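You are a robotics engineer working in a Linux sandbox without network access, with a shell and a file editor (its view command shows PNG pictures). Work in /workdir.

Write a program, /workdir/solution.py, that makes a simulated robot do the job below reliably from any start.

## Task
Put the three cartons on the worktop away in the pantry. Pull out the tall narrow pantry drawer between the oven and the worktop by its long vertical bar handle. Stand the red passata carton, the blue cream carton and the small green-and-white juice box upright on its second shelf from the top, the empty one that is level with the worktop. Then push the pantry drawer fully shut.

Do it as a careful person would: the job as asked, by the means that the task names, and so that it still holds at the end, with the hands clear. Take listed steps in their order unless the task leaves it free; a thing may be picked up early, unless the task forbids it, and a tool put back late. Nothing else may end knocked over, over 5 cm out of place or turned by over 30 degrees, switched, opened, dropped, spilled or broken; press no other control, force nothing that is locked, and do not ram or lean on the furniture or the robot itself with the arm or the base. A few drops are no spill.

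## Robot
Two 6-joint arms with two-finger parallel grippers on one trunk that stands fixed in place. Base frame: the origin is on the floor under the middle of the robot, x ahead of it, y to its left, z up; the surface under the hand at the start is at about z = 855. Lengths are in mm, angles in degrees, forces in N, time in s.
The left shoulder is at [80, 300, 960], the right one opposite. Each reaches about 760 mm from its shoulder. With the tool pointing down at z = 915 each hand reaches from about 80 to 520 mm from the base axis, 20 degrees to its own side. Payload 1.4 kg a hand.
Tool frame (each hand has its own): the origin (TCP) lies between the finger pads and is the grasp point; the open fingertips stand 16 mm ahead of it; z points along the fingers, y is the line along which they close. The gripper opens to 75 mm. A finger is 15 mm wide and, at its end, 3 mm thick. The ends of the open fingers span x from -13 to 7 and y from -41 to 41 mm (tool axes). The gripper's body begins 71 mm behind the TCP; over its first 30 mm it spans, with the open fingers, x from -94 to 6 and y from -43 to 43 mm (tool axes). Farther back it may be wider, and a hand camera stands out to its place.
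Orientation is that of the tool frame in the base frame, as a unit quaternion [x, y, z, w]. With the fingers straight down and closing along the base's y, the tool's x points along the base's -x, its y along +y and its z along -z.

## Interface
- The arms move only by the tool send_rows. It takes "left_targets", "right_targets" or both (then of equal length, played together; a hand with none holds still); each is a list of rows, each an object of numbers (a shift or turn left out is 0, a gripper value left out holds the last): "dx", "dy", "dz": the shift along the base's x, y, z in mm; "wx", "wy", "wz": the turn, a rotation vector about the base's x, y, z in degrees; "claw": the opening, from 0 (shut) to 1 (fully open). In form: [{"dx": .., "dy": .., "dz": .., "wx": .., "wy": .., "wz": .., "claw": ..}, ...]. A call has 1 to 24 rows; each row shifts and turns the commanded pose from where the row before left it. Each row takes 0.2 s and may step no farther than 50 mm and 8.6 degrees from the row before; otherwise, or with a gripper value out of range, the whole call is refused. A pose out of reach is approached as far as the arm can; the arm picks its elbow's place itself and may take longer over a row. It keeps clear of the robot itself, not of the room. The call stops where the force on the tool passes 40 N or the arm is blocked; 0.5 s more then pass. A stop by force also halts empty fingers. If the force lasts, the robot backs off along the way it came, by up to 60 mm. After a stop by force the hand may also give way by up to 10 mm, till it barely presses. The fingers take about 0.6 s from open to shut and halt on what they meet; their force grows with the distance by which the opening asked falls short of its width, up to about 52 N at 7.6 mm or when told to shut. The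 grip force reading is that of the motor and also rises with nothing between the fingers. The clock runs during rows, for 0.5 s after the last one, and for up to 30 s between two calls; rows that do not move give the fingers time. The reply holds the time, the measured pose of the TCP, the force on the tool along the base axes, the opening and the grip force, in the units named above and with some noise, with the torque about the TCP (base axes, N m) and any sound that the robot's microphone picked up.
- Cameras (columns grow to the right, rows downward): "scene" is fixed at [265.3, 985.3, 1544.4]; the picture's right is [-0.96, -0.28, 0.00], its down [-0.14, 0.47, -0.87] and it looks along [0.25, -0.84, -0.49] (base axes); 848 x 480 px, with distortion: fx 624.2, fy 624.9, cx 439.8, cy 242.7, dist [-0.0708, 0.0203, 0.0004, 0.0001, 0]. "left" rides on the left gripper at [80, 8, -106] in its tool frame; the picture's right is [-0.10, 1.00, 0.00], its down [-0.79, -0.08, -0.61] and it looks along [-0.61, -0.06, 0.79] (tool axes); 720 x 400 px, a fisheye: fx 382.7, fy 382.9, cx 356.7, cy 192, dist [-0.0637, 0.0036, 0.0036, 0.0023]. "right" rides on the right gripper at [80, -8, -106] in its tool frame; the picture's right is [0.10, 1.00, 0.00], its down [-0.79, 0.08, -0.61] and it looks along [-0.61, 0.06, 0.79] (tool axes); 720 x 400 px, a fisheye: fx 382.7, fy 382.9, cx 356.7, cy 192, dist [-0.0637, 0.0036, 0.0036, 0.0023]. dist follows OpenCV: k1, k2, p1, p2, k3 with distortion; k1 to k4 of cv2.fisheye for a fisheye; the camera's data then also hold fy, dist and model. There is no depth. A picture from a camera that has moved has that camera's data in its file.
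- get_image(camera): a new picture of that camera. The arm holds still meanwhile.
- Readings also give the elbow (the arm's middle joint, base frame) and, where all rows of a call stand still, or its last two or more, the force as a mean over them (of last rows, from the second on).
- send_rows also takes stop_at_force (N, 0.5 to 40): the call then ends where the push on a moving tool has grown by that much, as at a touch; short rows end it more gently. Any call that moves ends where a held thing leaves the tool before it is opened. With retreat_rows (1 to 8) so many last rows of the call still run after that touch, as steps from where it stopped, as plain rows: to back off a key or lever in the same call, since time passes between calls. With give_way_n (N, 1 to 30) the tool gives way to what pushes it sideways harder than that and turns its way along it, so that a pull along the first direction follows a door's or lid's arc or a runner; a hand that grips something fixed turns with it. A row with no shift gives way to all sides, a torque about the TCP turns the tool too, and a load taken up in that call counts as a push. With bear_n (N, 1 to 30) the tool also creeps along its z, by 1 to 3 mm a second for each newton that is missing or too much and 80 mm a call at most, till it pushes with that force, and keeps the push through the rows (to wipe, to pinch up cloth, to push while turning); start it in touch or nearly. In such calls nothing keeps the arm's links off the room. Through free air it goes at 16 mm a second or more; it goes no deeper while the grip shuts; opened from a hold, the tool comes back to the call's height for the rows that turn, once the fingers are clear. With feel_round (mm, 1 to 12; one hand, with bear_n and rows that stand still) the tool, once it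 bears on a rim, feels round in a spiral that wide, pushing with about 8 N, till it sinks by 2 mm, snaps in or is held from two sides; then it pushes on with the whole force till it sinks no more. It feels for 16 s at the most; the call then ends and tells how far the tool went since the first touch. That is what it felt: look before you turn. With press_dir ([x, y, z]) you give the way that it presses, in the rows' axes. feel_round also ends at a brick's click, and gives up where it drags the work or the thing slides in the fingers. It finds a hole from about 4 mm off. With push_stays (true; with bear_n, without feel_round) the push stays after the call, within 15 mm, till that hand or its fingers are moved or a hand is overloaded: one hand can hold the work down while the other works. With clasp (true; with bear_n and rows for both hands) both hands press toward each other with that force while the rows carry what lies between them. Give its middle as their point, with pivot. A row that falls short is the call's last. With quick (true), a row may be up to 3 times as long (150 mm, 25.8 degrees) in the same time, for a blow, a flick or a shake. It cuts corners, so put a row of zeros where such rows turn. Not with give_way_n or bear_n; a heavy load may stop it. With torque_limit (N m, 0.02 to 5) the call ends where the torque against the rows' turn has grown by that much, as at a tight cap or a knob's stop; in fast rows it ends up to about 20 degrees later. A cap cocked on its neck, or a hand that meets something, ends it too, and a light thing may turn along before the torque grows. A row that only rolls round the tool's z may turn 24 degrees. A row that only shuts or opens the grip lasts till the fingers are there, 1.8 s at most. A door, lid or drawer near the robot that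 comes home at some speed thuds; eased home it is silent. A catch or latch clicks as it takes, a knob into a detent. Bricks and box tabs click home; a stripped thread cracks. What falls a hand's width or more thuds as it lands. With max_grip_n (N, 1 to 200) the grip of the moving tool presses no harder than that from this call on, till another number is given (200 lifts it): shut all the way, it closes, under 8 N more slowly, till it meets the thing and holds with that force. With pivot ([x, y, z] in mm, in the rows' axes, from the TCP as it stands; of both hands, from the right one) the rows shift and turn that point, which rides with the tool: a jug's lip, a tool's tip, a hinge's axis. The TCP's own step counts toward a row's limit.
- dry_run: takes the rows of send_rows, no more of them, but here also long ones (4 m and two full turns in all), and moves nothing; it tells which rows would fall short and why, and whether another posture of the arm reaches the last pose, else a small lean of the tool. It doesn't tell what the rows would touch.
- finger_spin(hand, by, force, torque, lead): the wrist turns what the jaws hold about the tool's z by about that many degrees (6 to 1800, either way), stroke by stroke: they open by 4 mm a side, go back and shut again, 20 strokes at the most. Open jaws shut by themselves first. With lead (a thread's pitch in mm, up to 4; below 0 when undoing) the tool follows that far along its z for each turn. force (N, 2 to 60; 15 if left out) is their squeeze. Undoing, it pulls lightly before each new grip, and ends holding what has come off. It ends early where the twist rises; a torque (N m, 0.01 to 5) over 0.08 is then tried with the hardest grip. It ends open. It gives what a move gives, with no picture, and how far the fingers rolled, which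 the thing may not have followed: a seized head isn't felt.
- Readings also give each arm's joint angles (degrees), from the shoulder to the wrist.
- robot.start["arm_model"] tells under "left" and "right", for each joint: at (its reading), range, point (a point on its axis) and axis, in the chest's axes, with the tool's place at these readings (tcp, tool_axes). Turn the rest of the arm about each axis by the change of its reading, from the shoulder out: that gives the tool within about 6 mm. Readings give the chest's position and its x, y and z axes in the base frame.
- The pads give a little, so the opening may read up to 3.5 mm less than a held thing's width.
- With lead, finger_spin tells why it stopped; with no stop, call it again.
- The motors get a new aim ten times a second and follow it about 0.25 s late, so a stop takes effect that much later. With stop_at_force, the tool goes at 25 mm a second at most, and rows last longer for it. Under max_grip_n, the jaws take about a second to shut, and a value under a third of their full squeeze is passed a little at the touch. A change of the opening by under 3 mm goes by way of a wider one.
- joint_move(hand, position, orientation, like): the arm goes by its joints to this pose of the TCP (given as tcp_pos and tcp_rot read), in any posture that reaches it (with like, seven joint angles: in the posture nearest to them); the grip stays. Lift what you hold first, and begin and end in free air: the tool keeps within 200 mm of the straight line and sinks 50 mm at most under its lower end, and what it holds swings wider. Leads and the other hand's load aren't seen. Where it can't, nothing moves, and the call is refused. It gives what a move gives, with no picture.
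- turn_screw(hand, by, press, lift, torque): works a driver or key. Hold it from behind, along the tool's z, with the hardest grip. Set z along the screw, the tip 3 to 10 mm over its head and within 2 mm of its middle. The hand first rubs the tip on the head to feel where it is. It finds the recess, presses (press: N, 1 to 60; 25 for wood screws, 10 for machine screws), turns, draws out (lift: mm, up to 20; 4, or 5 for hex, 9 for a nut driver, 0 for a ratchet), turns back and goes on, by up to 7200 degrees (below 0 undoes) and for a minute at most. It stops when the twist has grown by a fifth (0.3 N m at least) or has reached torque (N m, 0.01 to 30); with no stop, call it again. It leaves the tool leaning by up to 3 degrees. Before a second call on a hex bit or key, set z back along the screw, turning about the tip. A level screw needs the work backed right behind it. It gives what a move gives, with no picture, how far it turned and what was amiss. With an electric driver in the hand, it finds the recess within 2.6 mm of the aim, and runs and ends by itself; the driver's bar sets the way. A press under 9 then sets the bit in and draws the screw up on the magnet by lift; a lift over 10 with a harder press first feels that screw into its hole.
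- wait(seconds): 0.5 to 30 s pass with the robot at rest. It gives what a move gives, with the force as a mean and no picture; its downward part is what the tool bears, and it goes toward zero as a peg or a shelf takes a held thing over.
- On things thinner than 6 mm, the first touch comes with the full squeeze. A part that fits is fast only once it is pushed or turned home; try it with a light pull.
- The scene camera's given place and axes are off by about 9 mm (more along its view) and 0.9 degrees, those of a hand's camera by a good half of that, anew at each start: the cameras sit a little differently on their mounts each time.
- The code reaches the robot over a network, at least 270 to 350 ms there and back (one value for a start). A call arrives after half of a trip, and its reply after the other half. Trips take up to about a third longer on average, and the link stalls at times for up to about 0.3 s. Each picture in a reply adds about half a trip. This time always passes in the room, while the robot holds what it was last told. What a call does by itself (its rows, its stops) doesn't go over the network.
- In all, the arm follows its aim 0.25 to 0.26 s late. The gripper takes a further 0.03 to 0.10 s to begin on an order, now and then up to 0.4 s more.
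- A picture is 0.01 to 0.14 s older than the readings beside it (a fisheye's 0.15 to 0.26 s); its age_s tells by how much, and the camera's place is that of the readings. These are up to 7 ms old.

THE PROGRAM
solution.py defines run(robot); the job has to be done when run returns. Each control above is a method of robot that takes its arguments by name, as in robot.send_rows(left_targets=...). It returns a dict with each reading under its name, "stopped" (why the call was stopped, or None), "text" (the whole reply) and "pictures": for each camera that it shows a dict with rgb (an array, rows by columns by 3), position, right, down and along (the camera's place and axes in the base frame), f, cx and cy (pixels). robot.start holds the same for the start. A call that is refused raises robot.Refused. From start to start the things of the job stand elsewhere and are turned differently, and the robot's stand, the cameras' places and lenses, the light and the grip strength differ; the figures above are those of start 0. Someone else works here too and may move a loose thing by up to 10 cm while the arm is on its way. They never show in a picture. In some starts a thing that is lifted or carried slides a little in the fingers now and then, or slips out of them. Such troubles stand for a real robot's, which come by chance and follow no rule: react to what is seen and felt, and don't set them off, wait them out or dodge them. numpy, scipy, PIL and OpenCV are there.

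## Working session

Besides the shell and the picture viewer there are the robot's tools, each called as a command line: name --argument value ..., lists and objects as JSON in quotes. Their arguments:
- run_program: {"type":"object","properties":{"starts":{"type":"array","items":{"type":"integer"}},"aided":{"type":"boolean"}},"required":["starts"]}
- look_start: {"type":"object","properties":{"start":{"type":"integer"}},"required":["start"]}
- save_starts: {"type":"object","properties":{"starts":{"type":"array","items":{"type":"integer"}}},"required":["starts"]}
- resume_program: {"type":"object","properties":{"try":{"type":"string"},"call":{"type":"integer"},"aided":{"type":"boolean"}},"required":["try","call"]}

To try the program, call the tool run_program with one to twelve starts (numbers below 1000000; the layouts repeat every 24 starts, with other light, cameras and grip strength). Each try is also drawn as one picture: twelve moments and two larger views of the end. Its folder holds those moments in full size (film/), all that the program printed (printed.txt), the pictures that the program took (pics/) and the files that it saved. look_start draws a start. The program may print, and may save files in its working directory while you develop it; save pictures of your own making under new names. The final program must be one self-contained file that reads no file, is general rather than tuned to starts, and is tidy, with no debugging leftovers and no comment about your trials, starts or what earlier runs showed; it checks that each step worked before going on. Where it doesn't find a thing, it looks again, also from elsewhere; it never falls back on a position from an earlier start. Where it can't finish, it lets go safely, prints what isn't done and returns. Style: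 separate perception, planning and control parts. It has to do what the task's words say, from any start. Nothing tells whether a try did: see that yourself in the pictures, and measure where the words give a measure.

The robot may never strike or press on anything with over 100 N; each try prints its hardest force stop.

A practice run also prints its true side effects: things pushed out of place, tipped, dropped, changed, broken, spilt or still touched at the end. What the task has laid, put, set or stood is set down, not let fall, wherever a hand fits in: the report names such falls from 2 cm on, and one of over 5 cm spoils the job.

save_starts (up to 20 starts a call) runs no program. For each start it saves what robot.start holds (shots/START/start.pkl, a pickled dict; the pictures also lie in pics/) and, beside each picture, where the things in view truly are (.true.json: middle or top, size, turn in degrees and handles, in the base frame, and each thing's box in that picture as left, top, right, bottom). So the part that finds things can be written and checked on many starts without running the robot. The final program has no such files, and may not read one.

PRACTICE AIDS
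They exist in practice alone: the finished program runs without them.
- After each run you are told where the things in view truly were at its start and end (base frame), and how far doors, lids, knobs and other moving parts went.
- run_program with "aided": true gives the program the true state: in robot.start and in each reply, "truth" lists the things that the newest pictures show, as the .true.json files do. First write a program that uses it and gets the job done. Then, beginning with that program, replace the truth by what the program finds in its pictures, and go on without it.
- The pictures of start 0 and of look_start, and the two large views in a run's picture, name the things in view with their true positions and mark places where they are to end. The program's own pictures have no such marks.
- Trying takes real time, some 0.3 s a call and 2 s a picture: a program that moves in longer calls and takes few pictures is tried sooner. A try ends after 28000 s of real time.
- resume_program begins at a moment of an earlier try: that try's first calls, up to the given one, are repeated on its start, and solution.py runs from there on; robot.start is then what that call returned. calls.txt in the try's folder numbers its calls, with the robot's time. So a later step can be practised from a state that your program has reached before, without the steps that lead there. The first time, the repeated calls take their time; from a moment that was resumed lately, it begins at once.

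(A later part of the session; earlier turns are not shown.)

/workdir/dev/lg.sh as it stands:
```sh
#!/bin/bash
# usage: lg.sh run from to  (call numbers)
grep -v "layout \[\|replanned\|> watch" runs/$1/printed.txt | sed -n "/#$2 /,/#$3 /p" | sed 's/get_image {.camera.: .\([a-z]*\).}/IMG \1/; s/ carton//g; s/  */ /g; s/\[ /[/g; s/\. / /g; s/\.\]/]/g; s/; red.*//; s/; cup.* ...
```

```bash
cd /workdir && dev/lg.sh 009_start24 130 158 170 | grep -v " t[0-9]* [lr] n2 " ; echo; dev/lg.sh 009_start47 84 119 170 | grep -v " t[0-9]* [lr] n2 "
```

```text
 #130 IMG left TRUTH {op: 414.1; juice: [15.6 63.6 850 68 0 ]; passata: [-143.5 205.8 855 -49 0 ]; cream: [120.9 54.4 850 -22 0 ]}
< move_cartons cpu 21.4 False
> move_cartons
 > locate
 < locate cpu 0.0 (passata)
 > next_pick (passata) {0}
 < next_pick cpu 12.1 (Move(38.0 right [passata t120 p10 h132 b0]),([.],[.]))
 > approach Move(38.0 right [passata t120 p10 h132 b0])
 #131 t449 l n13 at [383 226 1048.2 -84.5 24.8] err [3.7 -0.2 1.8] rot 0.3 F [1.6 -1.6 -0.6] w 75.0 0.1 
 #132 t453 l n13 at [701.3 174.6 1120 -65.1 40 ] err [0.3 -0.6 -0.6] rot 0.9 F [-2.3 1 -4.3] w 75.0 0.2 
 #133 t458 r n22 at [61.3 346.4 964.2 -94.6 26.4] err [-3.4 1.4 -0.1] rot 0.4 F [1.5 4.9 0.1] w 74.5 0.1 
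 #135 IMG right TRUTH {op: 414.1; juice: [15.6 63.6 850 68 0 ]; passata: [-143.5 205.8 855 -49 0 ]; cream: [120.9 54.4 850 -22 0 ]}
 < note_things cpu 0.9 {passata: [-142.3 201.6 855 132.4] m0.82 s1.00 o0.90}
 #136 t464 r n8 at [-121.5 268.3 1013.2 -109.2 10 ] err [-1.6 0.1 1.3] rot 0.3 F [6.2 10.2 -0.4] w 48.7 0.1 
 #137 IMG right TRUTH {op: 414.1; juice: [15.6 63.6 850 68 0 ]; passata: [-143.5 205.8 855 -49 0 ]; cream: [120.9 54.4 850 -22 0 ]}
 < note_things cpu 3.5 {cup: [-149.8 171.8 855 -1.8] m0.42 s0.37 o0.00}
 ! approach Trouble('the passata does not stand as expected')
! move_cartons Trouble('the passata does not stand as expected')
Trouble: the passata does not stand as expected.
> move_cartons
 > locate
 > look_for passata
 #138 t471 r n10 at [-204.9 470.8 1062.7 -129.2 42.6] err [-2.8 -1.6 0.8] rot 0.2 F [3.7 4.2 -2.6] w 48.7 0.2 
 #139 IMG right TRUTH {op: 414.1; juice: [15.6 63.6 850 68 0 ]; passata: [-143.5 205.8 855 -49 0 ]; cream: [120.9 54.4 850 -22 0 ]
 < note_things cpu 0.9 {cup: [-535.2 544.5 855 2.1] m0.95 s0.88 o0.00; passata: [-145 206.9 855 128.9] m0.82 s1.00 o0.75}
 < locate cpu 1.3 (passata)
 > next_pick (passata) {1}
 < next_pick cpu 14.4 (Move(37.2 right [passata t105 p10 h132 b0]),([.],[.]))
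 > approach Move(37.2 right [passata t105 p10 h132 b0])
 #140 t491 r n13 at [88.6 298.9 944.9 -108.9 18.2] err [-0.5 3 -1.3] rot 0.4 F [-0.2 -2.8 2 ] w 48.7 0.0 
 #142 IMG right TRUTH {op: 414.1; juice: [15.6 63.6 850 68 0 ]; passata: [-143.5 205.8 855 -49 0 ]; cream: [120.9 54.4 850 -22 0 ]}
 < note_things cpu 1.0 {passata: [-145.3 207.3 855 124.4] m0.81 s1.00 o0.69}
 #143 t497 r n8 at [-108.3 254.1 1011.4 -128.1 10 ] err [0.2 1.9 0.2] rot 0.2 F [1.1 0.7 0.9] w 48.7 0.0 
 #144 IMG right TRUTH {op: 414.1; juice: [15.6 63.6 850 68 0 ]; passata: [-143.5 205.8 855 -49 0 ]; cream: [120.9 54.4 850 -22 0 ]}
 < note_things cpu 2.8 {cup: [-157 174.7 855 0.8] m0.41 s0.39 o0.00}
 ! approach Trouble('the passata does not stand as expected')
! move_cartons Trouble('the passata does not stand as expected')
Trouble: the passata does not stand as expected.
> move_cartons
 > locate
 > look_for passata
 #145 t505 r n16 at [3.4 471.7 992.7 -61.3 62 ] err [-0.5 0.7 -3.1] rot 0.6 F [-0.6 0.2 0.8] w 48.7 0.0 
 #146 IMG right TRUTH {op: 414.1; juice: [15.6 63.6 850 68 0 ]; passata: [-143.5 205.8 855 -49 0 ]; cream: [120.9 54.4 850 -22 0 ]}
 < note_things cpu 1.1 {passata: [-145 208.4 855 128.9] m0.81 s1.00 o0.69}
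 < locate cpu 1.6 (passata)
 > next_pick (passata) {2}
 < next_pick cpu 13.8 (Move(37.2 right [passata t135 p10 h132 b0]),([.],[.]))
 > approach Move(37.2 right [passata t135 p10 h132 b0])
 #147 t524 r n12 at [61.6 346.5 964.2 -94.6 26.4] err [-0.1 1.4 -1.2] rot 0.1 F [-0.7 -0.4 1.4] w 48.7 0.0 
 #149 IMG right TRUTH {op: 414.1; juice: [15.6 63.6 850 68 0 ]; passata: [-143.5 205.8 855 -49 0 ]; cream: [120.9 54.4 850 -22 0 ]}
 < note_things cpu 1.2 {passata: [-140.1 204.2 855 133.5] m0.82 s1.00 o0.95}
 #150 t530 r n8 at [-137 283.9 1014.9 -93.9 10 ] err [0.6 1.3 -3.3] rot 1.0 F [4.6 7 -0.5] w 48.7 0.1 
 #151 IMG right TRUTH {op: 414.1; juice: [15.6 63.6 850 68 0 ]; passata: [-143.5 205.8 855 -49 0 ]; cream: [120.9 54.4 850 -22 0 ]}
 < note_things cpu 3.1 {passata: [-144.9 208 855 130.2] m0.90 s0.36 o0.84}
 < approach cpu 5.2 Move(16.2 right [passata t135 p10 h132 b0])
 > take Move(16.2 right [passata t135 p10 h132 b0])
 #152 t538 r n18 at [-143.8 206.6 1001 -94.3 10 ] err [-0.6 -1.1 2.7] rot 0.2 F [6.8 13.6 -1.1] w 48.7 0.1 
 #156 t544 r n6 at [-143.8 206.6 987 -94.3 10 ] err [0.6 -0.1 8.1] rot 0.5 F [-1.5 -1.5 1.5] w 48.7 0.0 
 #158 IMG right TRUTH {op: 414.1; juice: [15.6 63.6 850 68 0 ]; passata: [-144.2 206.5 855 -49 0 ]; cream: [120.9 54.4 850 -22 0 ]}

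 #85 t252 r n14 at [256.8 142.9 960.5 -89.7 15 ] err [1.8 0.1 -3.6] rot 0.6 F [1.6 -11.7 -1.2] w 66.5 0.1 
 #86 IMG right TRUTH {op: 418.2; juice: [147.8 82.7 850 -1 0 ]; passata: [258.8 63.6 850 -88 0 ]; cream: [-345.8 249.6 855 -71 0 ]}
< move_cartons cpu 16.6 False
> move_cartons
 > locate
 < locate cpu 0.0 (cream)
 > next_pick (cream) {0}
 < next_pick cpu 14.6 (Move(41.3 right [cream t120 p-4 h129 b7]),([.],[.]))
 > approach Move(41.3 right [cream t120 p-4 h129 b7])
 #87 t273 r n16 at [-166.6 443.8 1060.4 -102.1 43.2] err [1.5 -1 1.2] rot 0.2 F [9.7 7.1 -7.5] w 66.5 0.1 
 #89 IMG right TRUTH {op: 418.2; juice: [147.8 82.7 850 -1 0 ]; passata: [258.8 63.6 850 -88 0 ]; cream: [-345.8 249.6 855 -71 0 ]
 < note_things cpu 0.6 {cream: [-345 251.6 855 108.3] m0.59 s0.99 o0.62}
 #90 t280 r n14 at [-291.9 308.9 993.3 -131.9 -4 ] err [0.9 -0 -0.1] rot 0.4 F [3.9 5.5 0.8] w 49.3 0.1 
 #91 IMG right TRUTH {op: 418.2; juice: [147.8 82.7 850 -1 0 ]; passata: [258.8 63.6 850 -88 0 ]; cream: [-345.8 249.6 855 -71 0 ]
 < note_things cpu 3.2 {}
 ! approach Trouble('the cream does not stand as expected')
! move_cartons Trouble('the cream does not stand as expected')
Trouble: the cream does not stand as expected.
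> move_cartons
 > locate
 > look_for cream
 #92 t287 r n13 at [-295.4 549.8 1057.8 -135.7 40.3] err [-1.1 -0.4 -0.6] rot 0.1 F [-2.1 -1.5 0.5] w 49.3 0.2 
 #93 IMG right TRUTH {op: 418.2; juice: [147.8 82.7 850 -1 0 ]; passata: [258.8 63.6 850 -88 0 ]; cream: [-345.8 249.6 855 -71 0 ]
 < note_things cpu 0.7 {cream: [-344.5 252.4 855 109.4] m0.56 s1.00 o0.68
 < locate cpu 1.1 (cream)
 > next_pick (cream) {1}
 < next_pick cpu 16.2 (Move(42.9 right [cream t105 p-4 h129 b7]),([.],[.]))
 > approach Move(42.9 right [cream t105 p-4 h129 b7])
 #94 t309 r n14 at [0.6 289.3 967.9 -117.7 33.7] err [-2.8 0 2.6] rot 0.4 F [-0.8 -2.3 0.6] w 49.3 0.0 
 #96 IMG right TRUTH {op: 418.2; juice: [147.8 82.7 850 -1 0 ]; passata: [258.8 63.6 850 -88 0 ]; cream: [-345.8 249.6 855 -71 0 ]}
 < note_things cpu 0.5 {cream: [-341.2 249.7 855 110.5] m0.55 s1.00 o0.88}
 #97 t314 r n10 at [-291.5 293.3 994 -140.6 -4 ] err [0.3 -0.3 -0.9] rot 0.3 F [4.2 3.5 0.9] w 49.3 0.1 
 #98 IMG right TRUTH {op: 418.2; juice: [147.8 82.7 850 -1 0 ]; passata: [258.8 63.6 850 -88 0 ]; cream: [-345.8 249.6 855 -71 0 ]
 < note_things cpu 2.1 {}
 ! approach Trouble('the cream does not stand as expected')
! move_cartons Trouble('the cream does not stand as expected')
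Trouble: the cream does not stand as expected.
> move_cartons
 > locate
 > look_for cream
 #99 t320 r n12 at [-278.1 582.5 1068.3 -159.8 39.8] err [1 -0.3 0.4] rot 0.2 F [9.5 3.7 -5.8] w 49.3 0.1 
 #100 IMG right TRUTH {op: 418.2; juice: [147.8 82.7 850 -1 0 ]; passata: [258.8 63.6 850 -88 0 ]; cream: [-345.8 249.6 855 -71 0 ]
 < note_things cpu 0.6 {cream: [-344 252.9 855 108.7] m0.54 s1.00 o0.66
 < locate cpu 0.9 (cream)
 > next_pick (cream) {2}
 < next_pick cpu 16.0 (Move(49.8 right [cream t135 p-4 h129 b7]),([.],[.]))
 > approach Move(49.8 right [cream t135 p-4 h129 b7])
 #101 t341 r n11 at [-166.6 443.8 1060.4 -102.1 43.2] err [0.7 0.3 1.2] rot 0.4 F [4.3 2.6 -2.7] w 49.3 0.1 
 #103 IMG right TRUTH {op: 418.2; juice: [147.8 82.7 850 -1 0 ]; passata: [258.8 63.6 850 -88 0 ]; cream: [-345.8 249.6 855 -71 0 ]
 < note_things cpu 1.0 {cream: [-344.4 251.7 855 108.4] m0.59 s1.00 o0.68}
 #104 t348 r n14 at [-304.1 317.7 993.3 -121.5 -4 ] err [0.4 -0 0 ] rot 0.2 F [5.3 6.1 1.5] w 49.3 0.0 
 #105 IMG right TRUTH {op: 418.2; juice: [147.8 82.7 850 -1 0 ]; passata: [258.8 63.6 850 -88 0 ]; cream: [-345.8 249.6 855 -71 0 ]
 < note_things cpu 2.2 {cream: [-339.9 256.9 855 109.6] m0.68 s0.33 o0.72}
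 < approach cpu 3.9 Move(24.7 right [cream t135 p-4 h129 b7])
 > take Move(24.7 right [cream t135 p-4 h129 b7])
 #106 t355 r n19 at [-337.8 261.4 998.2 -120.9 -4 ] err [-0.2 0.8 0.3] rot 0.5 F [8.8 8 1.8] w 49.3 0.0 
 #107 t357 r n5 at [-337.8 261.4 984.2 -120.9 -4 ] err [-0.6 -0.6 0.6] rot 0.3 F [-2.2 -1.2 2.3] w 49.3 0.1 
 #109 IMG right TRUTH {op: 418.2; juice: [147.8 82.7 850 -1 0 ]; passata: [258.8 63.6 850 -88 0 ]; cream: [-345.1 248.9 855 -71 1 ]
 #110 t362 r n6 at [-337.7 261.3 984.2 -120.9 -4 ] err [-0.1 -1 3.6] rot 1.4 F [-2.8 -1.8 0.6] w 25.9 53.7 
 #111 t364 r n5 at [-337.8 261.4 1019.2 -120.9 -4 ] err [0.1 -0 13.7] rot 1.9 F [9.9 10.5 -0.7] w 25.9 53.9 
 #114 IMG right TRUTH {op: 418.2; juice: [147.8 82.7 850 -1 0 ]; passata: [258.8 63.6 850 -88 0 ]; cream: [-341.5 251 884 -71 2 ]
 < hold False [cream t-230 p-4 h129 b9]
 > set_aside right ([.],[.])
 #115 t374 r n19 at [-156.9 366 1019.2 -140 -4 ] err [0.3 1 -15.7] rot 1.7 F [-5 -4.5 -1.6] w 25.9 53.4 
 > stand right 855.0
 #118 IMG right TRUTH {op: 418.2; juice: [147.8 82.7 850 -1 0 ]; passata: [258.8 63.6 850 -88 0 ]; cream: [-166.2 357.1 888 89 1 ]
 < hold False [cream t-230 p-4 h129 b9]
 #119 t382 r n9 at [-156.6 366.2 984.2 -140 -4 ] err [0.3 -1.5 5.8] rot 0.3 F [0.4 -0.1 2.3] w 25.9 53.9 
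```

```bash
cd /workdir && wc -l src/*.py && cat build.sh
```

```text
   306 src/a_geometry.py
   735 src/b_perception.py
   469 src/c_planning.py
   140 src/d_control.py
   422 src/e_job.py
  2072 total
#!/bin/bash
cd /workdir; cat src/[a-e]_*.py > solution.py
if [ "$1" = dev ]; then cat dev/hook.py $2 >> solution.py; fi
python3 -c "import ast;ast.parse(open('solution.py').read())" && wc -l solution.py
```

```bash
cd /workdir && cat src/a_geometry.py && cat src/d_control.py
```

```text
"""Put three cartons away in the pull-out pantry and shut it.

Lengths are in mm, angles in degrees. Places are in the kitchen frame: its origin is on the floor under
the handle bar of the shut pantry, u is the way the pantry pulls out, v points toward the worktop, z up.
A hand's pose is (u, v, z, heading, pitch); the fingers always close along a level line.

Parts: geometry (arm, kitchen, cartons), perception, planning, control, and the job itself.
"""
import copy
import itertools
from contextlib import suppress
from dataclasses import dataclass, replace
from functools import cache, cached_property

import cv2
import numpy as np
from scipy.linalg import block_diag
from scipy.ndimage import gaussian_filter1d
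from scipy.sparse.csgraph import dijkstra
from scipy.spatial.transform import Rotation


class Trouble(Exception):
    """A step could not be planned or did not work out."""


# ======================================================================================================
# Geometry
# ======================================================================================================

SIDES = {"left": 1, "right": -1}
FULL_GRIP = 75.0
JOINT_LOW = np.array([-125.0, -80.0, 22.0, -88.0, -88.0, -118.0])
JOINT_HIGH = np.array([125.0, 118.0, 160.0, 88.0, 88.0, 118.0])
SHOULDER, UPPER_ARM, FOREARM, WRIST, HAND = np.array(
    [[20, 0, 0], [0, 0, 264], [-60, 0, 245], [0, 0, 74], [44, 0, 166.3]])

WORKTOP, WORKTOP_FRONT, WALL = 855.0, -100.0, -705.0
PANTRY_FRONT, PANTRY_SIDE, TRAVEL = -50.3, 165.8, 440.0
SHELF, RAIL_HEIGHT, RAIL_SIDE, BAR_RADIUS = 850.0, 898.0, 123.0, 7.5
LID_RADIUS, LID_HEIGHT = 13.5, 16.0


@dataclass(frozen=True)
class Kind:
    """A sort of loose thing, with its weight in N. Its x runs along its printed faces."""
    name: str
    half_x: float
    half_y: float
    height: float
    weight: float = 0.0


PASSATA = Kind("passata carton", 36.0, 21.0, 120.0, 5.2)
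CREAM = Kind("cream carton", 26.0, 26.0, 120.0, 3.0)
JUICE = Kind("juice box", 21.5, 16.5, 105.0, 2.0)
CUP = Kind("cup", 38.0, 38.0, 140.0)
CARTONS = (PASSATA, CREAM, JUICE)


def spin(axis, degrees):
    """Rotation matrices about the coordinate axis 0, 1 or 2."""
    angle = np.radians(degrees)
    i, j = (axis + 1) % 3, (axis + 2) % 3
    R = np.zeros(np.shape(angle) + (3, 3))
    R[..., axis, axis] = 1
    R[..., i, i] = R[..., j, j] = np.cos(angle)
    R[..., j, i] = np.sin(angle)
    R[..., i, j] = -R[..., j, i]
    return R


def wrap(degrees, period=360):
    return (degrees + period / 2) % period - period / 2


def unit(vectors):
    return vectors / (np.linalg.norm(vectors, axis=-1, keepdims=True) + 1e-9)


def stack(*columns):
    return np.stack(np.broadcast_arrays(*columns), -1).astype(float)


def grid(*axes):
    """All combinations of the given values, one to a row."""
    return stack(*np.meshgrid(*axes, indexing="ij")).reshape(-1, len(axes))


class Frame:
    """A place p with axes R (as columns), or a stack of them."""

    def __init__(self, p=(0, 0, 0), R=np.eye(3)):
        self.p, self.R = np.asarray(p, float), R

    def __matmul__(self, other):
        return Frame(self.p + (self.R @ other.p[..., None])[..., 0], self.R @ other.R)

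    def inverse(self):
        return Frame(R=np.swapaxes(self.R, -1, -2)) @ Frame(-self.p)

    def out(self, points):
        """Points given in this frame, expressed in the frame that it is given in."""
        return points @ np.swapaxes(self.R, -1, -2) + self.p[..., None, :]

    def into(self, points):
        return (points - self.p[..., None, :]) @ self.R

    def nudged(self, change):
        """Shifted by change[:3] and turned by change[3:], both in its own axes."""
        return self @ Frame(change[:3], Rotation.from_rotvec(change[3:], degrees=True).as_matrix())


def tool_frame(pose):
    return Frame(pose[..., :3], spin(2, pose[..., 3]) @ spin(1, 90 + pose[..., 4]))


def upright(place):
    """The frame, at its foot, of a thing that stands at (u, v, z, yaw)."""
    return Frame(place[..., :3], spin(2, place[..., 3]))


def beads(corners, radius, spacing):
    """Spheres (x, y, z, radius) strung along a broken line."""
    corners = np.array(corners, float)
    points = [corners[:1]]
    for a, b in zip(corners, corners[1:]):
        points.append(np.linspace(a, b, int(np.ceil(np.linalg.norm(b - a) / spacing)) + 1)[1:])
    points = np.concatenate(points)
    return np.c_[points, np.full(len(points), radius)]


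@cache
def hand_spheres(width):
    """The gripper, its camera and the fingers at this opening, in the tool frame."""
    finger = np.concatenate([
        beads([(-7, 2, 13), (-37, 3, -25), (-72, 3, -50), (-94, 3, -60), (-94, 18, -65)], 3, 22),
        beads([(7, 2, 13), (9, 3, -18), (9, 16, -52), (9, 21, -66)], 3, 20),
        beads([(-25, 9, -48), (-60, 10, -62)], 12, 40)]) + [0, width / 2, 0, 0]
    return np.concatenate([
        finger, finger * [1, -1, 1, 1],
        beads([(-90, -41, -76), (-90, 41, -76), (-90, 41, -91), (-90, -41, -91)], 4, 30),
        beads([(-45, -32, -83), (-6, -32, -81), (-6, 32, -81), (-45, 32, -83)], 15, 40),
        beads([(-84, -12, -110), (-84, 12, -110)], 12, 30),
        beads([(-44, 0, -110), (-44, 0, -175)], 34, 25),
        beads([(0, 0, -122), (70, 0, -122)], 10, 15),
        beads([(92, -8, -122), (92, 8, -122)], 17, 20)])


@cache
def carton_spheres(kind):
    """The outline of a carton and its lid, in its own frame."""
    x, y, top = kind.half_x - 2, kind.half_y - 2, kind.height - 2
    ring = beads([(x, y, 0), (-x, y, 0), (-x, -y, 0), (x, -y, 0), (x, y, 0)], 2, 30)[1:]
    rings = [ring + [0, 0, z, 0] for z in (2, 22, 45, top * 0.7, top)]
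    return np.concatenate(rings + [[[0, 0, top + 5, LID_RADIUS + 2]]])


LINK_SPHERES = (beads([(0, 0, 60), (0, 0, 210)], 36, 50),
                np.concatenate([beads([(0, 0, 0), (-55, 0, 20), (-60, 0, 45)], 54, 45),
                                beads([(-60, 0, 105), FOREARM], 36, 40)]),
                beads([(-25, 0, 40), (-40, 0, 74), (-72, 0, 74)], 41, 40))
HAND_BULK = np.array([(-44, 0, -150, 40), (-45, 0, -70, 72), (-5, 30, -15, 32), (-5, -30, -15, 32),
                      (35, 0, -122, 25), (92, 0, -122, 25)], float)


class Chain:
    """One arm: its base frame and the angles by which its joints stand off their readings."""

    def __init__(self, base=Frame(), offsets=np.zeros(6)):
        self.base, self.offsets = base, offsets
        self.ahead = np.degrees(np.arctan2(base.R[1, 0], base.R[0, 0]))

    def links(self, readings):
        """The frames of the upper arm, forearm, wrist and tool."""
        q = np.moveaxis(readings + self.offsets, -1, 0)
        upper = self.base @ Frame(R=spin(2, q[0])) @ Frame(SHOULDER, spin(1, q[1]))
        fore = upper @ Frame(UPPER_ARM, spin(1, q[2]))
        wrist = fore @ Frame(FOREARM, spin(1, q[3]))
        return upper, fore, wrist, wrist @ Frame(WRIST, spin(0, q[4]) @ spin(2, q[5])) @ Frame(HAND)

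    def tool(self, readings):
        return self.links(readings)[3]

    def readings(self, tool):
        """Joint readings that put the tool there; a place out of reach gives a straight elbow."""
        centre = self.base.inverse() @ tool @ Frame(-HAND)
        x, y, z = np.moveaxis(centre.p, -1, 0)
        turn = np.degrees(np.arctan2(y, x))
        M = spin(2, -turn) @ centre.R
        lean = np.arctan2(M[..., 0, 2], M[..., 2, 2])
        lean = np.where(lean < -1, lean + 2 * np.pi, lean)
        out, up = np.hypot(x, y) - SHOULDER[0] - WRIST[2] * np.sin(lean), z - WRIST[2] * np.cos(lean)
        a, b = UPPER_ARM[2], np.linalg.norm(FOREARM)
        bend = np.arccos(np.clip((out ** 2 + up ** 2 - a * a - b * b) / (2 * a * b), -1, 1))
        lift = np.arctan2(out, up) - np.arctan2(b * np.sin(bend), a + b * np.cos(bend))
        elbow = bend + np.arctan2(-FOREARM[0], FOREARM[2])
        rest = stack(lift, elbow, lean - lift - elbow, -np.arcsin(np.clip(M[..., 1, 2], -1, 1)),
                     np.arctan2(M[..., 1, 0], M[..., 1, 1]))
        return np.concatenate([turn[..., None], np.degrees(rest)], -1) - self.offsets

    def slack(self, readings):
        """Degrees left to the nearest joint limit or to a straight elbow."""
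        to_limits = np.minimum(readings - JOINT_LOW, JOINT_HIGH - readings).min(-1)
        return np.minimum(to_limits, readings[..., 2] + self.offsets[2] - JOINT_LOW[2] + 4)

    def pose(self, tool):
        """The pose with level fingers that is nearest to this tool frame."""
        heading = np.degrees(np.arctan2(-tool.R[..., 0, 1], tool.R[..., 1, 1]))
        M = spin(2, -heading) @ tool.R
        pitch = np.degrees(np.arctan2(-M[..., 2, 2], M[..., 0, 2]))
        return stack(*np.moveaxis(tool.p, -1, 0), self.unwound(heading), pitch)

    def unwound(self, heading):
        return self.ahead + wrap(heading - self.ahead)

    def blocks(self, readings):
        """The whole arm as an obstacle."""
        parts = LINK_SPHERES + (HAND_BULK,)
        spheres = [np.c_[link.out(part[:, :3]), np.zeros((len(part), 4)), part[:, 3]]
                   for link, part in zip(self.links(readings), parts)]
        return list(np.concatenate(spheres))


def block(u, v, z, rounding=0.0, frame=Frame()):
    """An upright box from three spans, as the row (centre, half sizes, yaw, rounding)."""
    spans = np.array([u, v, z], float)
    yaw = np.degrees(np.arctan2(frame.R[1, 0], frame.R[0, 0]))
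    return np.r_[frame.out(spans.mean(1)[None])[0], np.abs(np.diff(spans)[:, 0]) / 2, yaw, rounding]


def fixed_blocks():
    """Tall unit, worktop, base units and wall."""
    return [block((-632, PANTRY_FRONT), (-1050, PANTRY_SIDE), (0, 1469)),
            block((WALL, WORKTOP_FRONT), (172, 2500), (826, WORKTOP)),
            block((WALL, -104), (172, 2500), (0, 826)),
            block((WALL - 200, WALL), (-1050, 2500), (0, 2500))]


def pantry_blocks(opening):
    """The front of the pantry drawer and the boards of its shelves."""
    front = block((opening - 66, opening + PANTRY_FRONT), (-147, 147), (143, 1444))
    return [front] + [block((-70, opening - 66), (-128, 128), (top - 11, top)) for top in (562, SHELF, 1130)]


def rail_blocks(opening, radius=4):
    return [block((-70, opening - 66), (v, v), (RAIL_HEIGHT, RAIL_HEIGHT), radius) for v in (RAIL_SIDE, -RAIL_SIDE)]


def keep_out_blocks(opening):
    """Handles, knobs, the tap, the pantry's rails and what its other shelves hold."""
    inside = (-70, opening - 66)
    return [block((-50, 5), (-740, -170), (0, 1440)),
            block((-104, -55), (215, 2500), (0, 790)),
            block((WALL, -400), (1000, 1600), (WORKTOP, 1080)),
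            block((opening - 50, opening), (0, 0), (816, 816), BAR_RADIUS),
            block(inside, (-128, 128), (1130, 1444)),
            block(inside, (-128, 128), (143, 800)), *rail_blocks(opening)]


def trunk_blocks(robot):
    """The robot's plate, the feet of its arms, its mast and its head."""
    return [block((-100, 170), (-440, 440), (810, 852), frame=robot),
            block((60, 60), (300, 300), (850, 880), 48, robot),
            block((60, 60), (-300, -300), (850, 880), 48, robot),
            block((-28, -28), (0, 0), (850, 1500), 38, robot),
            block((-90, 80), (-90, 90), (1440, 1600), frame=robot)]


def thing_blocks(kind, place):
    """The body and the lid of a thing that stands at (u, v, z, yaw)."""
    frame = upright(place)
    body = block((-kind.half_x, kind.half_x), (-kind.half_y, kind.half_y), (0, kind.height), frame=frame)
    lid = block((-12, 12), (-12, 12), (kind.height, kind.height + LID_HEIGHT), frame=frame)
    return [body] if kind is CUP else [body, lid]


def on_shelf(place):
    return abs(place[1]) < RAIL_SIDE


def level_under(place):
    """The height of the surface on which a carton could stand at this place, if there is one."""
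    if abs(place[1]) < RAIL_SIDE - 20:
        return SHELF
    return WORKTOP if place[0] < WORKTOP_FRONT - 20 and place[1] > PANTRY_SIDE else None


def gaps(centres, radii, blocks, far=60):
    """How far each sphere is from the nearest of the blocks, or `far` if that is less."""
    u, v, z = points = np.moveaxis(centres, -1, 0).astype(np.float32, order="C")
    low, high = points.reshape(3, -1).min(1), points.reshape(3, -1).max(1)
    blocks = np.array(blocks, np.float32)
    extent = blocks[:, 3:6] + blocks[:, [4, 3, 5]] * (blocks[:, 6:7] != 0) * [1, 1, 0] + blocks[:, 7:]
    apart = np.maximum(np.abs(blocks[:, :3] - (low + high) / 2) - extent - (high - low) / 2, 0)
    nearest = np.full(u.shape, 1e4, np.float32)
    for cu, cv, cz, hu, hv, hz, yaw, rounding in blocks[np.linalg.norm(apart, axis=1) < far + np.max(radii)]:
        a, b = u - cu, v - cv
        if yaw:
            cos, sin = np.cos(np.radians(yaw)), np.sin(np.radians(yaw))
            a, b = a * cos + b * sin, b * cos - a * sin
        a, b, c = (np.maximum(np.abs(d) - half, 0) for d, half in ((a, hu), (b, hv), (z - cz, hz)))
        np.minimum(nearest, np.sqrt(a * a + b * b + c * c) - rounding, out=nearest)
    return np.minimum(nearest - radii, far)


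# ======================================================================================================
# Control
# ======================================================================================================

FREE_PACE, CARRY_PACE, DRAWER_PACE, FINE_PACE, HOME_PACE = 38.0, 24.0, 17.0, 12.0, 5.0  # mm a row
EMPTY_GRIP = 8.0
COMPLIANCE = np.array([0.25, 0.26, 0.2, 2.5, 2.5, 2.5])  # degrees by which each joint gives under 1 N m
FRICTION_LAG = np.array([0.2, 0.42, 0.46, 0.33, 0.33, 0.25])  # degrees by which each joint trails its command


class Blocked(Trouble):
    """A move did not get where it should, or the fingers lost their hold on the way."""


class Arm:
    """Drives one arm. Its soft joints are commanded beyond their aim: by a lead against friction, by the sag
    under the load, and by a trim that is learnt from the readings."""

    def __init__(self, rig, side):
        self.rig, self.side, self.chain = rig, side, arm_chain(Frame(), side)
        self.load_point, self.weight, self.shut_width = np.zeros(3), 0.0, None
        self.rest()

    def rest(self):
        """Take the place where the arm has come to rest as its aim."""
        self.aim, self.lead, self.trim = self.readings, np.zeros(6), np.zeros(6)
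        self.command = self.chain.tool(self.aim + self.sag())

    @property
    def tool(self):
        return reading_frame(self.rig.reply, self.side)

    @property
    def readings(self):
        return self.chain.readings(self.tool)

    @property
    def width(self):
        return self.rig.reply[f"{self.side}_grip_width"]

    @property
    def empty(self):
        return self.width < EMPTY_GRIP

    @property
    def miss(self):
        """How far the hand is off its aim, in mm and in degrees."""
        error = self.chain.tool(self.aim).inverse() @ self.tool
        return np.linalg.norm(error.p), np.degrees(Rotation.from_matrix(error.R).magnitude())

    def sag(self):
        heights = self.chain.tool(self.aim + np.eye(7, 6)).out(self.load_point[None])[:, 0, 2]
        return COMPLIANCE * self.weight * np.degrees(heights[:6] - heights[6]) / 1000

    def row(self, aim):
        """The row that leads to these joint readings."""
        lag = FRICTION_LAG + [0, 0.42 * max(np.sin(np.radians(aim[1])), -0.6), 0, 0, 0, 0]
        self.lead, self.aim = np.clip(self.lead + 4 * (aim - self.aim), -lag, lag), aim
        joints = np.clip(aim + self.lead + self.trim + self.sag(), JOINT_LOW - 1, JOINT_HIGH + 1)
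        last, self.command = self.command, self.chain.tool(joints)
        turn = Rotation.from_matrix(self.command.R @ last.R.T).as_rotvec(degrees=True)
        return dict(zip(("dx", "dy", "dz", "wx", "wy", "wz"), map(float, (*(self.command.p - last.p), *turn))))

    def send(self, rows):
        robot = self.rig.robot
        try:
            reply = self.rig.reply = robot.send_rows(**{f"{self.side}_targets": rows})
        except robot.Refused as refusal:
            reply = {"stopped": str(refusal)}
        reason = reply["stopped"] or next((key for key in reply if "out of reach" in key), None)
        if self.shut_width is not None and abs(self.width - self.shut_width) > 6:
            reason, self.shut_width = "what it held has slipped", self.width
            self.weight *= not self.empty
        if reason:
            self.rig.reply = robot.wait(seconds=0.5)
            self.rest()
            raise Blocked(f"the {self.side} arm stopped: {reason}")

    def learn(self, gain):
        """Take a share of the joints' error into the trim; only right while the hand touches nothing."""
        self.trim = np.clip(self.trim + np.clip(gain * (self.aim - self.readings), -1, 1), -3, 3)

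    def follow(self, chain, poses, pace, free=True):
        """Go through the poses in straight lines, easing in and out of each call."""
        corners = np.vstack([chain.pose(chain.tool(self.aim)), poses])
        line = [np.linspace(a, b, int(np.linalg.norm((b - a) * METRIC) / 4) + 2)[1:]
                for a, b in itertools.pairwise(corners)]
        joints = np.vstack([self.aim, chain.readings(tool_frame(np.concatenate(line)))])
        tools = self.chain.tool(joints)
        turns = np.degrees(Rotation.from_matrix(tools.R[1:] @ np.swapaxes(tools.R[:-1], 1, 2)).magnitude())
        effort = np.max([np.linalg.norm(np.diff(tools.p, axis=0), axis=1), 5.5 * turns,
                         4.5 * np.abs(np.diff(joints, axis=0)).max(1)], 0)
        clock = np.r_[0, np.cumsum(effort + 1e-6)] / pace
        for start, end in itertools.pairwise(np.linspace(0, clock[-1], int(clock[-1] / 21) + 2)):
            count = int(np.ceil(end - start)) + 2
            speeds = np.minimum(3, np.minimum(np.arange(1, count + 1), np.arange(count, 0, -1)))
            times = start + (end - start) * np.cumsum(speeds) / speeds.sum()
            aims = np.transpose([np.interp(times, clock, joint) for joint in joints.T])
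            self.send([self.row(aim) for aim in aims])
            if free and self.miss[0] > 25:
                self.send([self.row(aim) for aim in aims[::-1]])
                raise Blocked(f"the {self.side} hand is held up by something")
            self.learn(0.3 * free)

    def settle(self, within=2.5):
        """Bring a free hand closer to its aim."""
        for _ in range(3):
            shift, turn = self.miss
            if shift < within and turn < within / 2:
                return
            self.learn(0.7)
            self.send([self.row(self.aim), {}])

    def bear(self, weight, point=None):
        """Ease into carrying this weight at a point of the tool frame; a weight below 0 presses down."""
        self.load_point, rows = self.load_point if point is None else point, []
        for self.weight in np.linspace(self.weight, weight, 7)[1:]:
            rows.append(self.row(self.aim))
        self.send(rows)

    def grip(self, width):
        """Set the fingers' opening and return what it reads then."""
        self.shut_width = None
        self.send([{"claw": float(width / FULL_GRIP)}, {}])
        self.shut_width = None if width else self.width
        return self.width


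class Rig:
    """The robot's two arms, its latest readings and its cameras."""

    def __init__(self, robot):
        self.robot, self.reply = robot, robot.start
        self.arms = {side: Arm(self, side) for side in SIDES}

    def view(self, camera, pictures=None):
        pictures = pictures or self.robot.get_image(camera=camera)["pictures"]
        return View(camera, pictures[camera], {side: arm.readings for side, arm in self.arms.items()})
```

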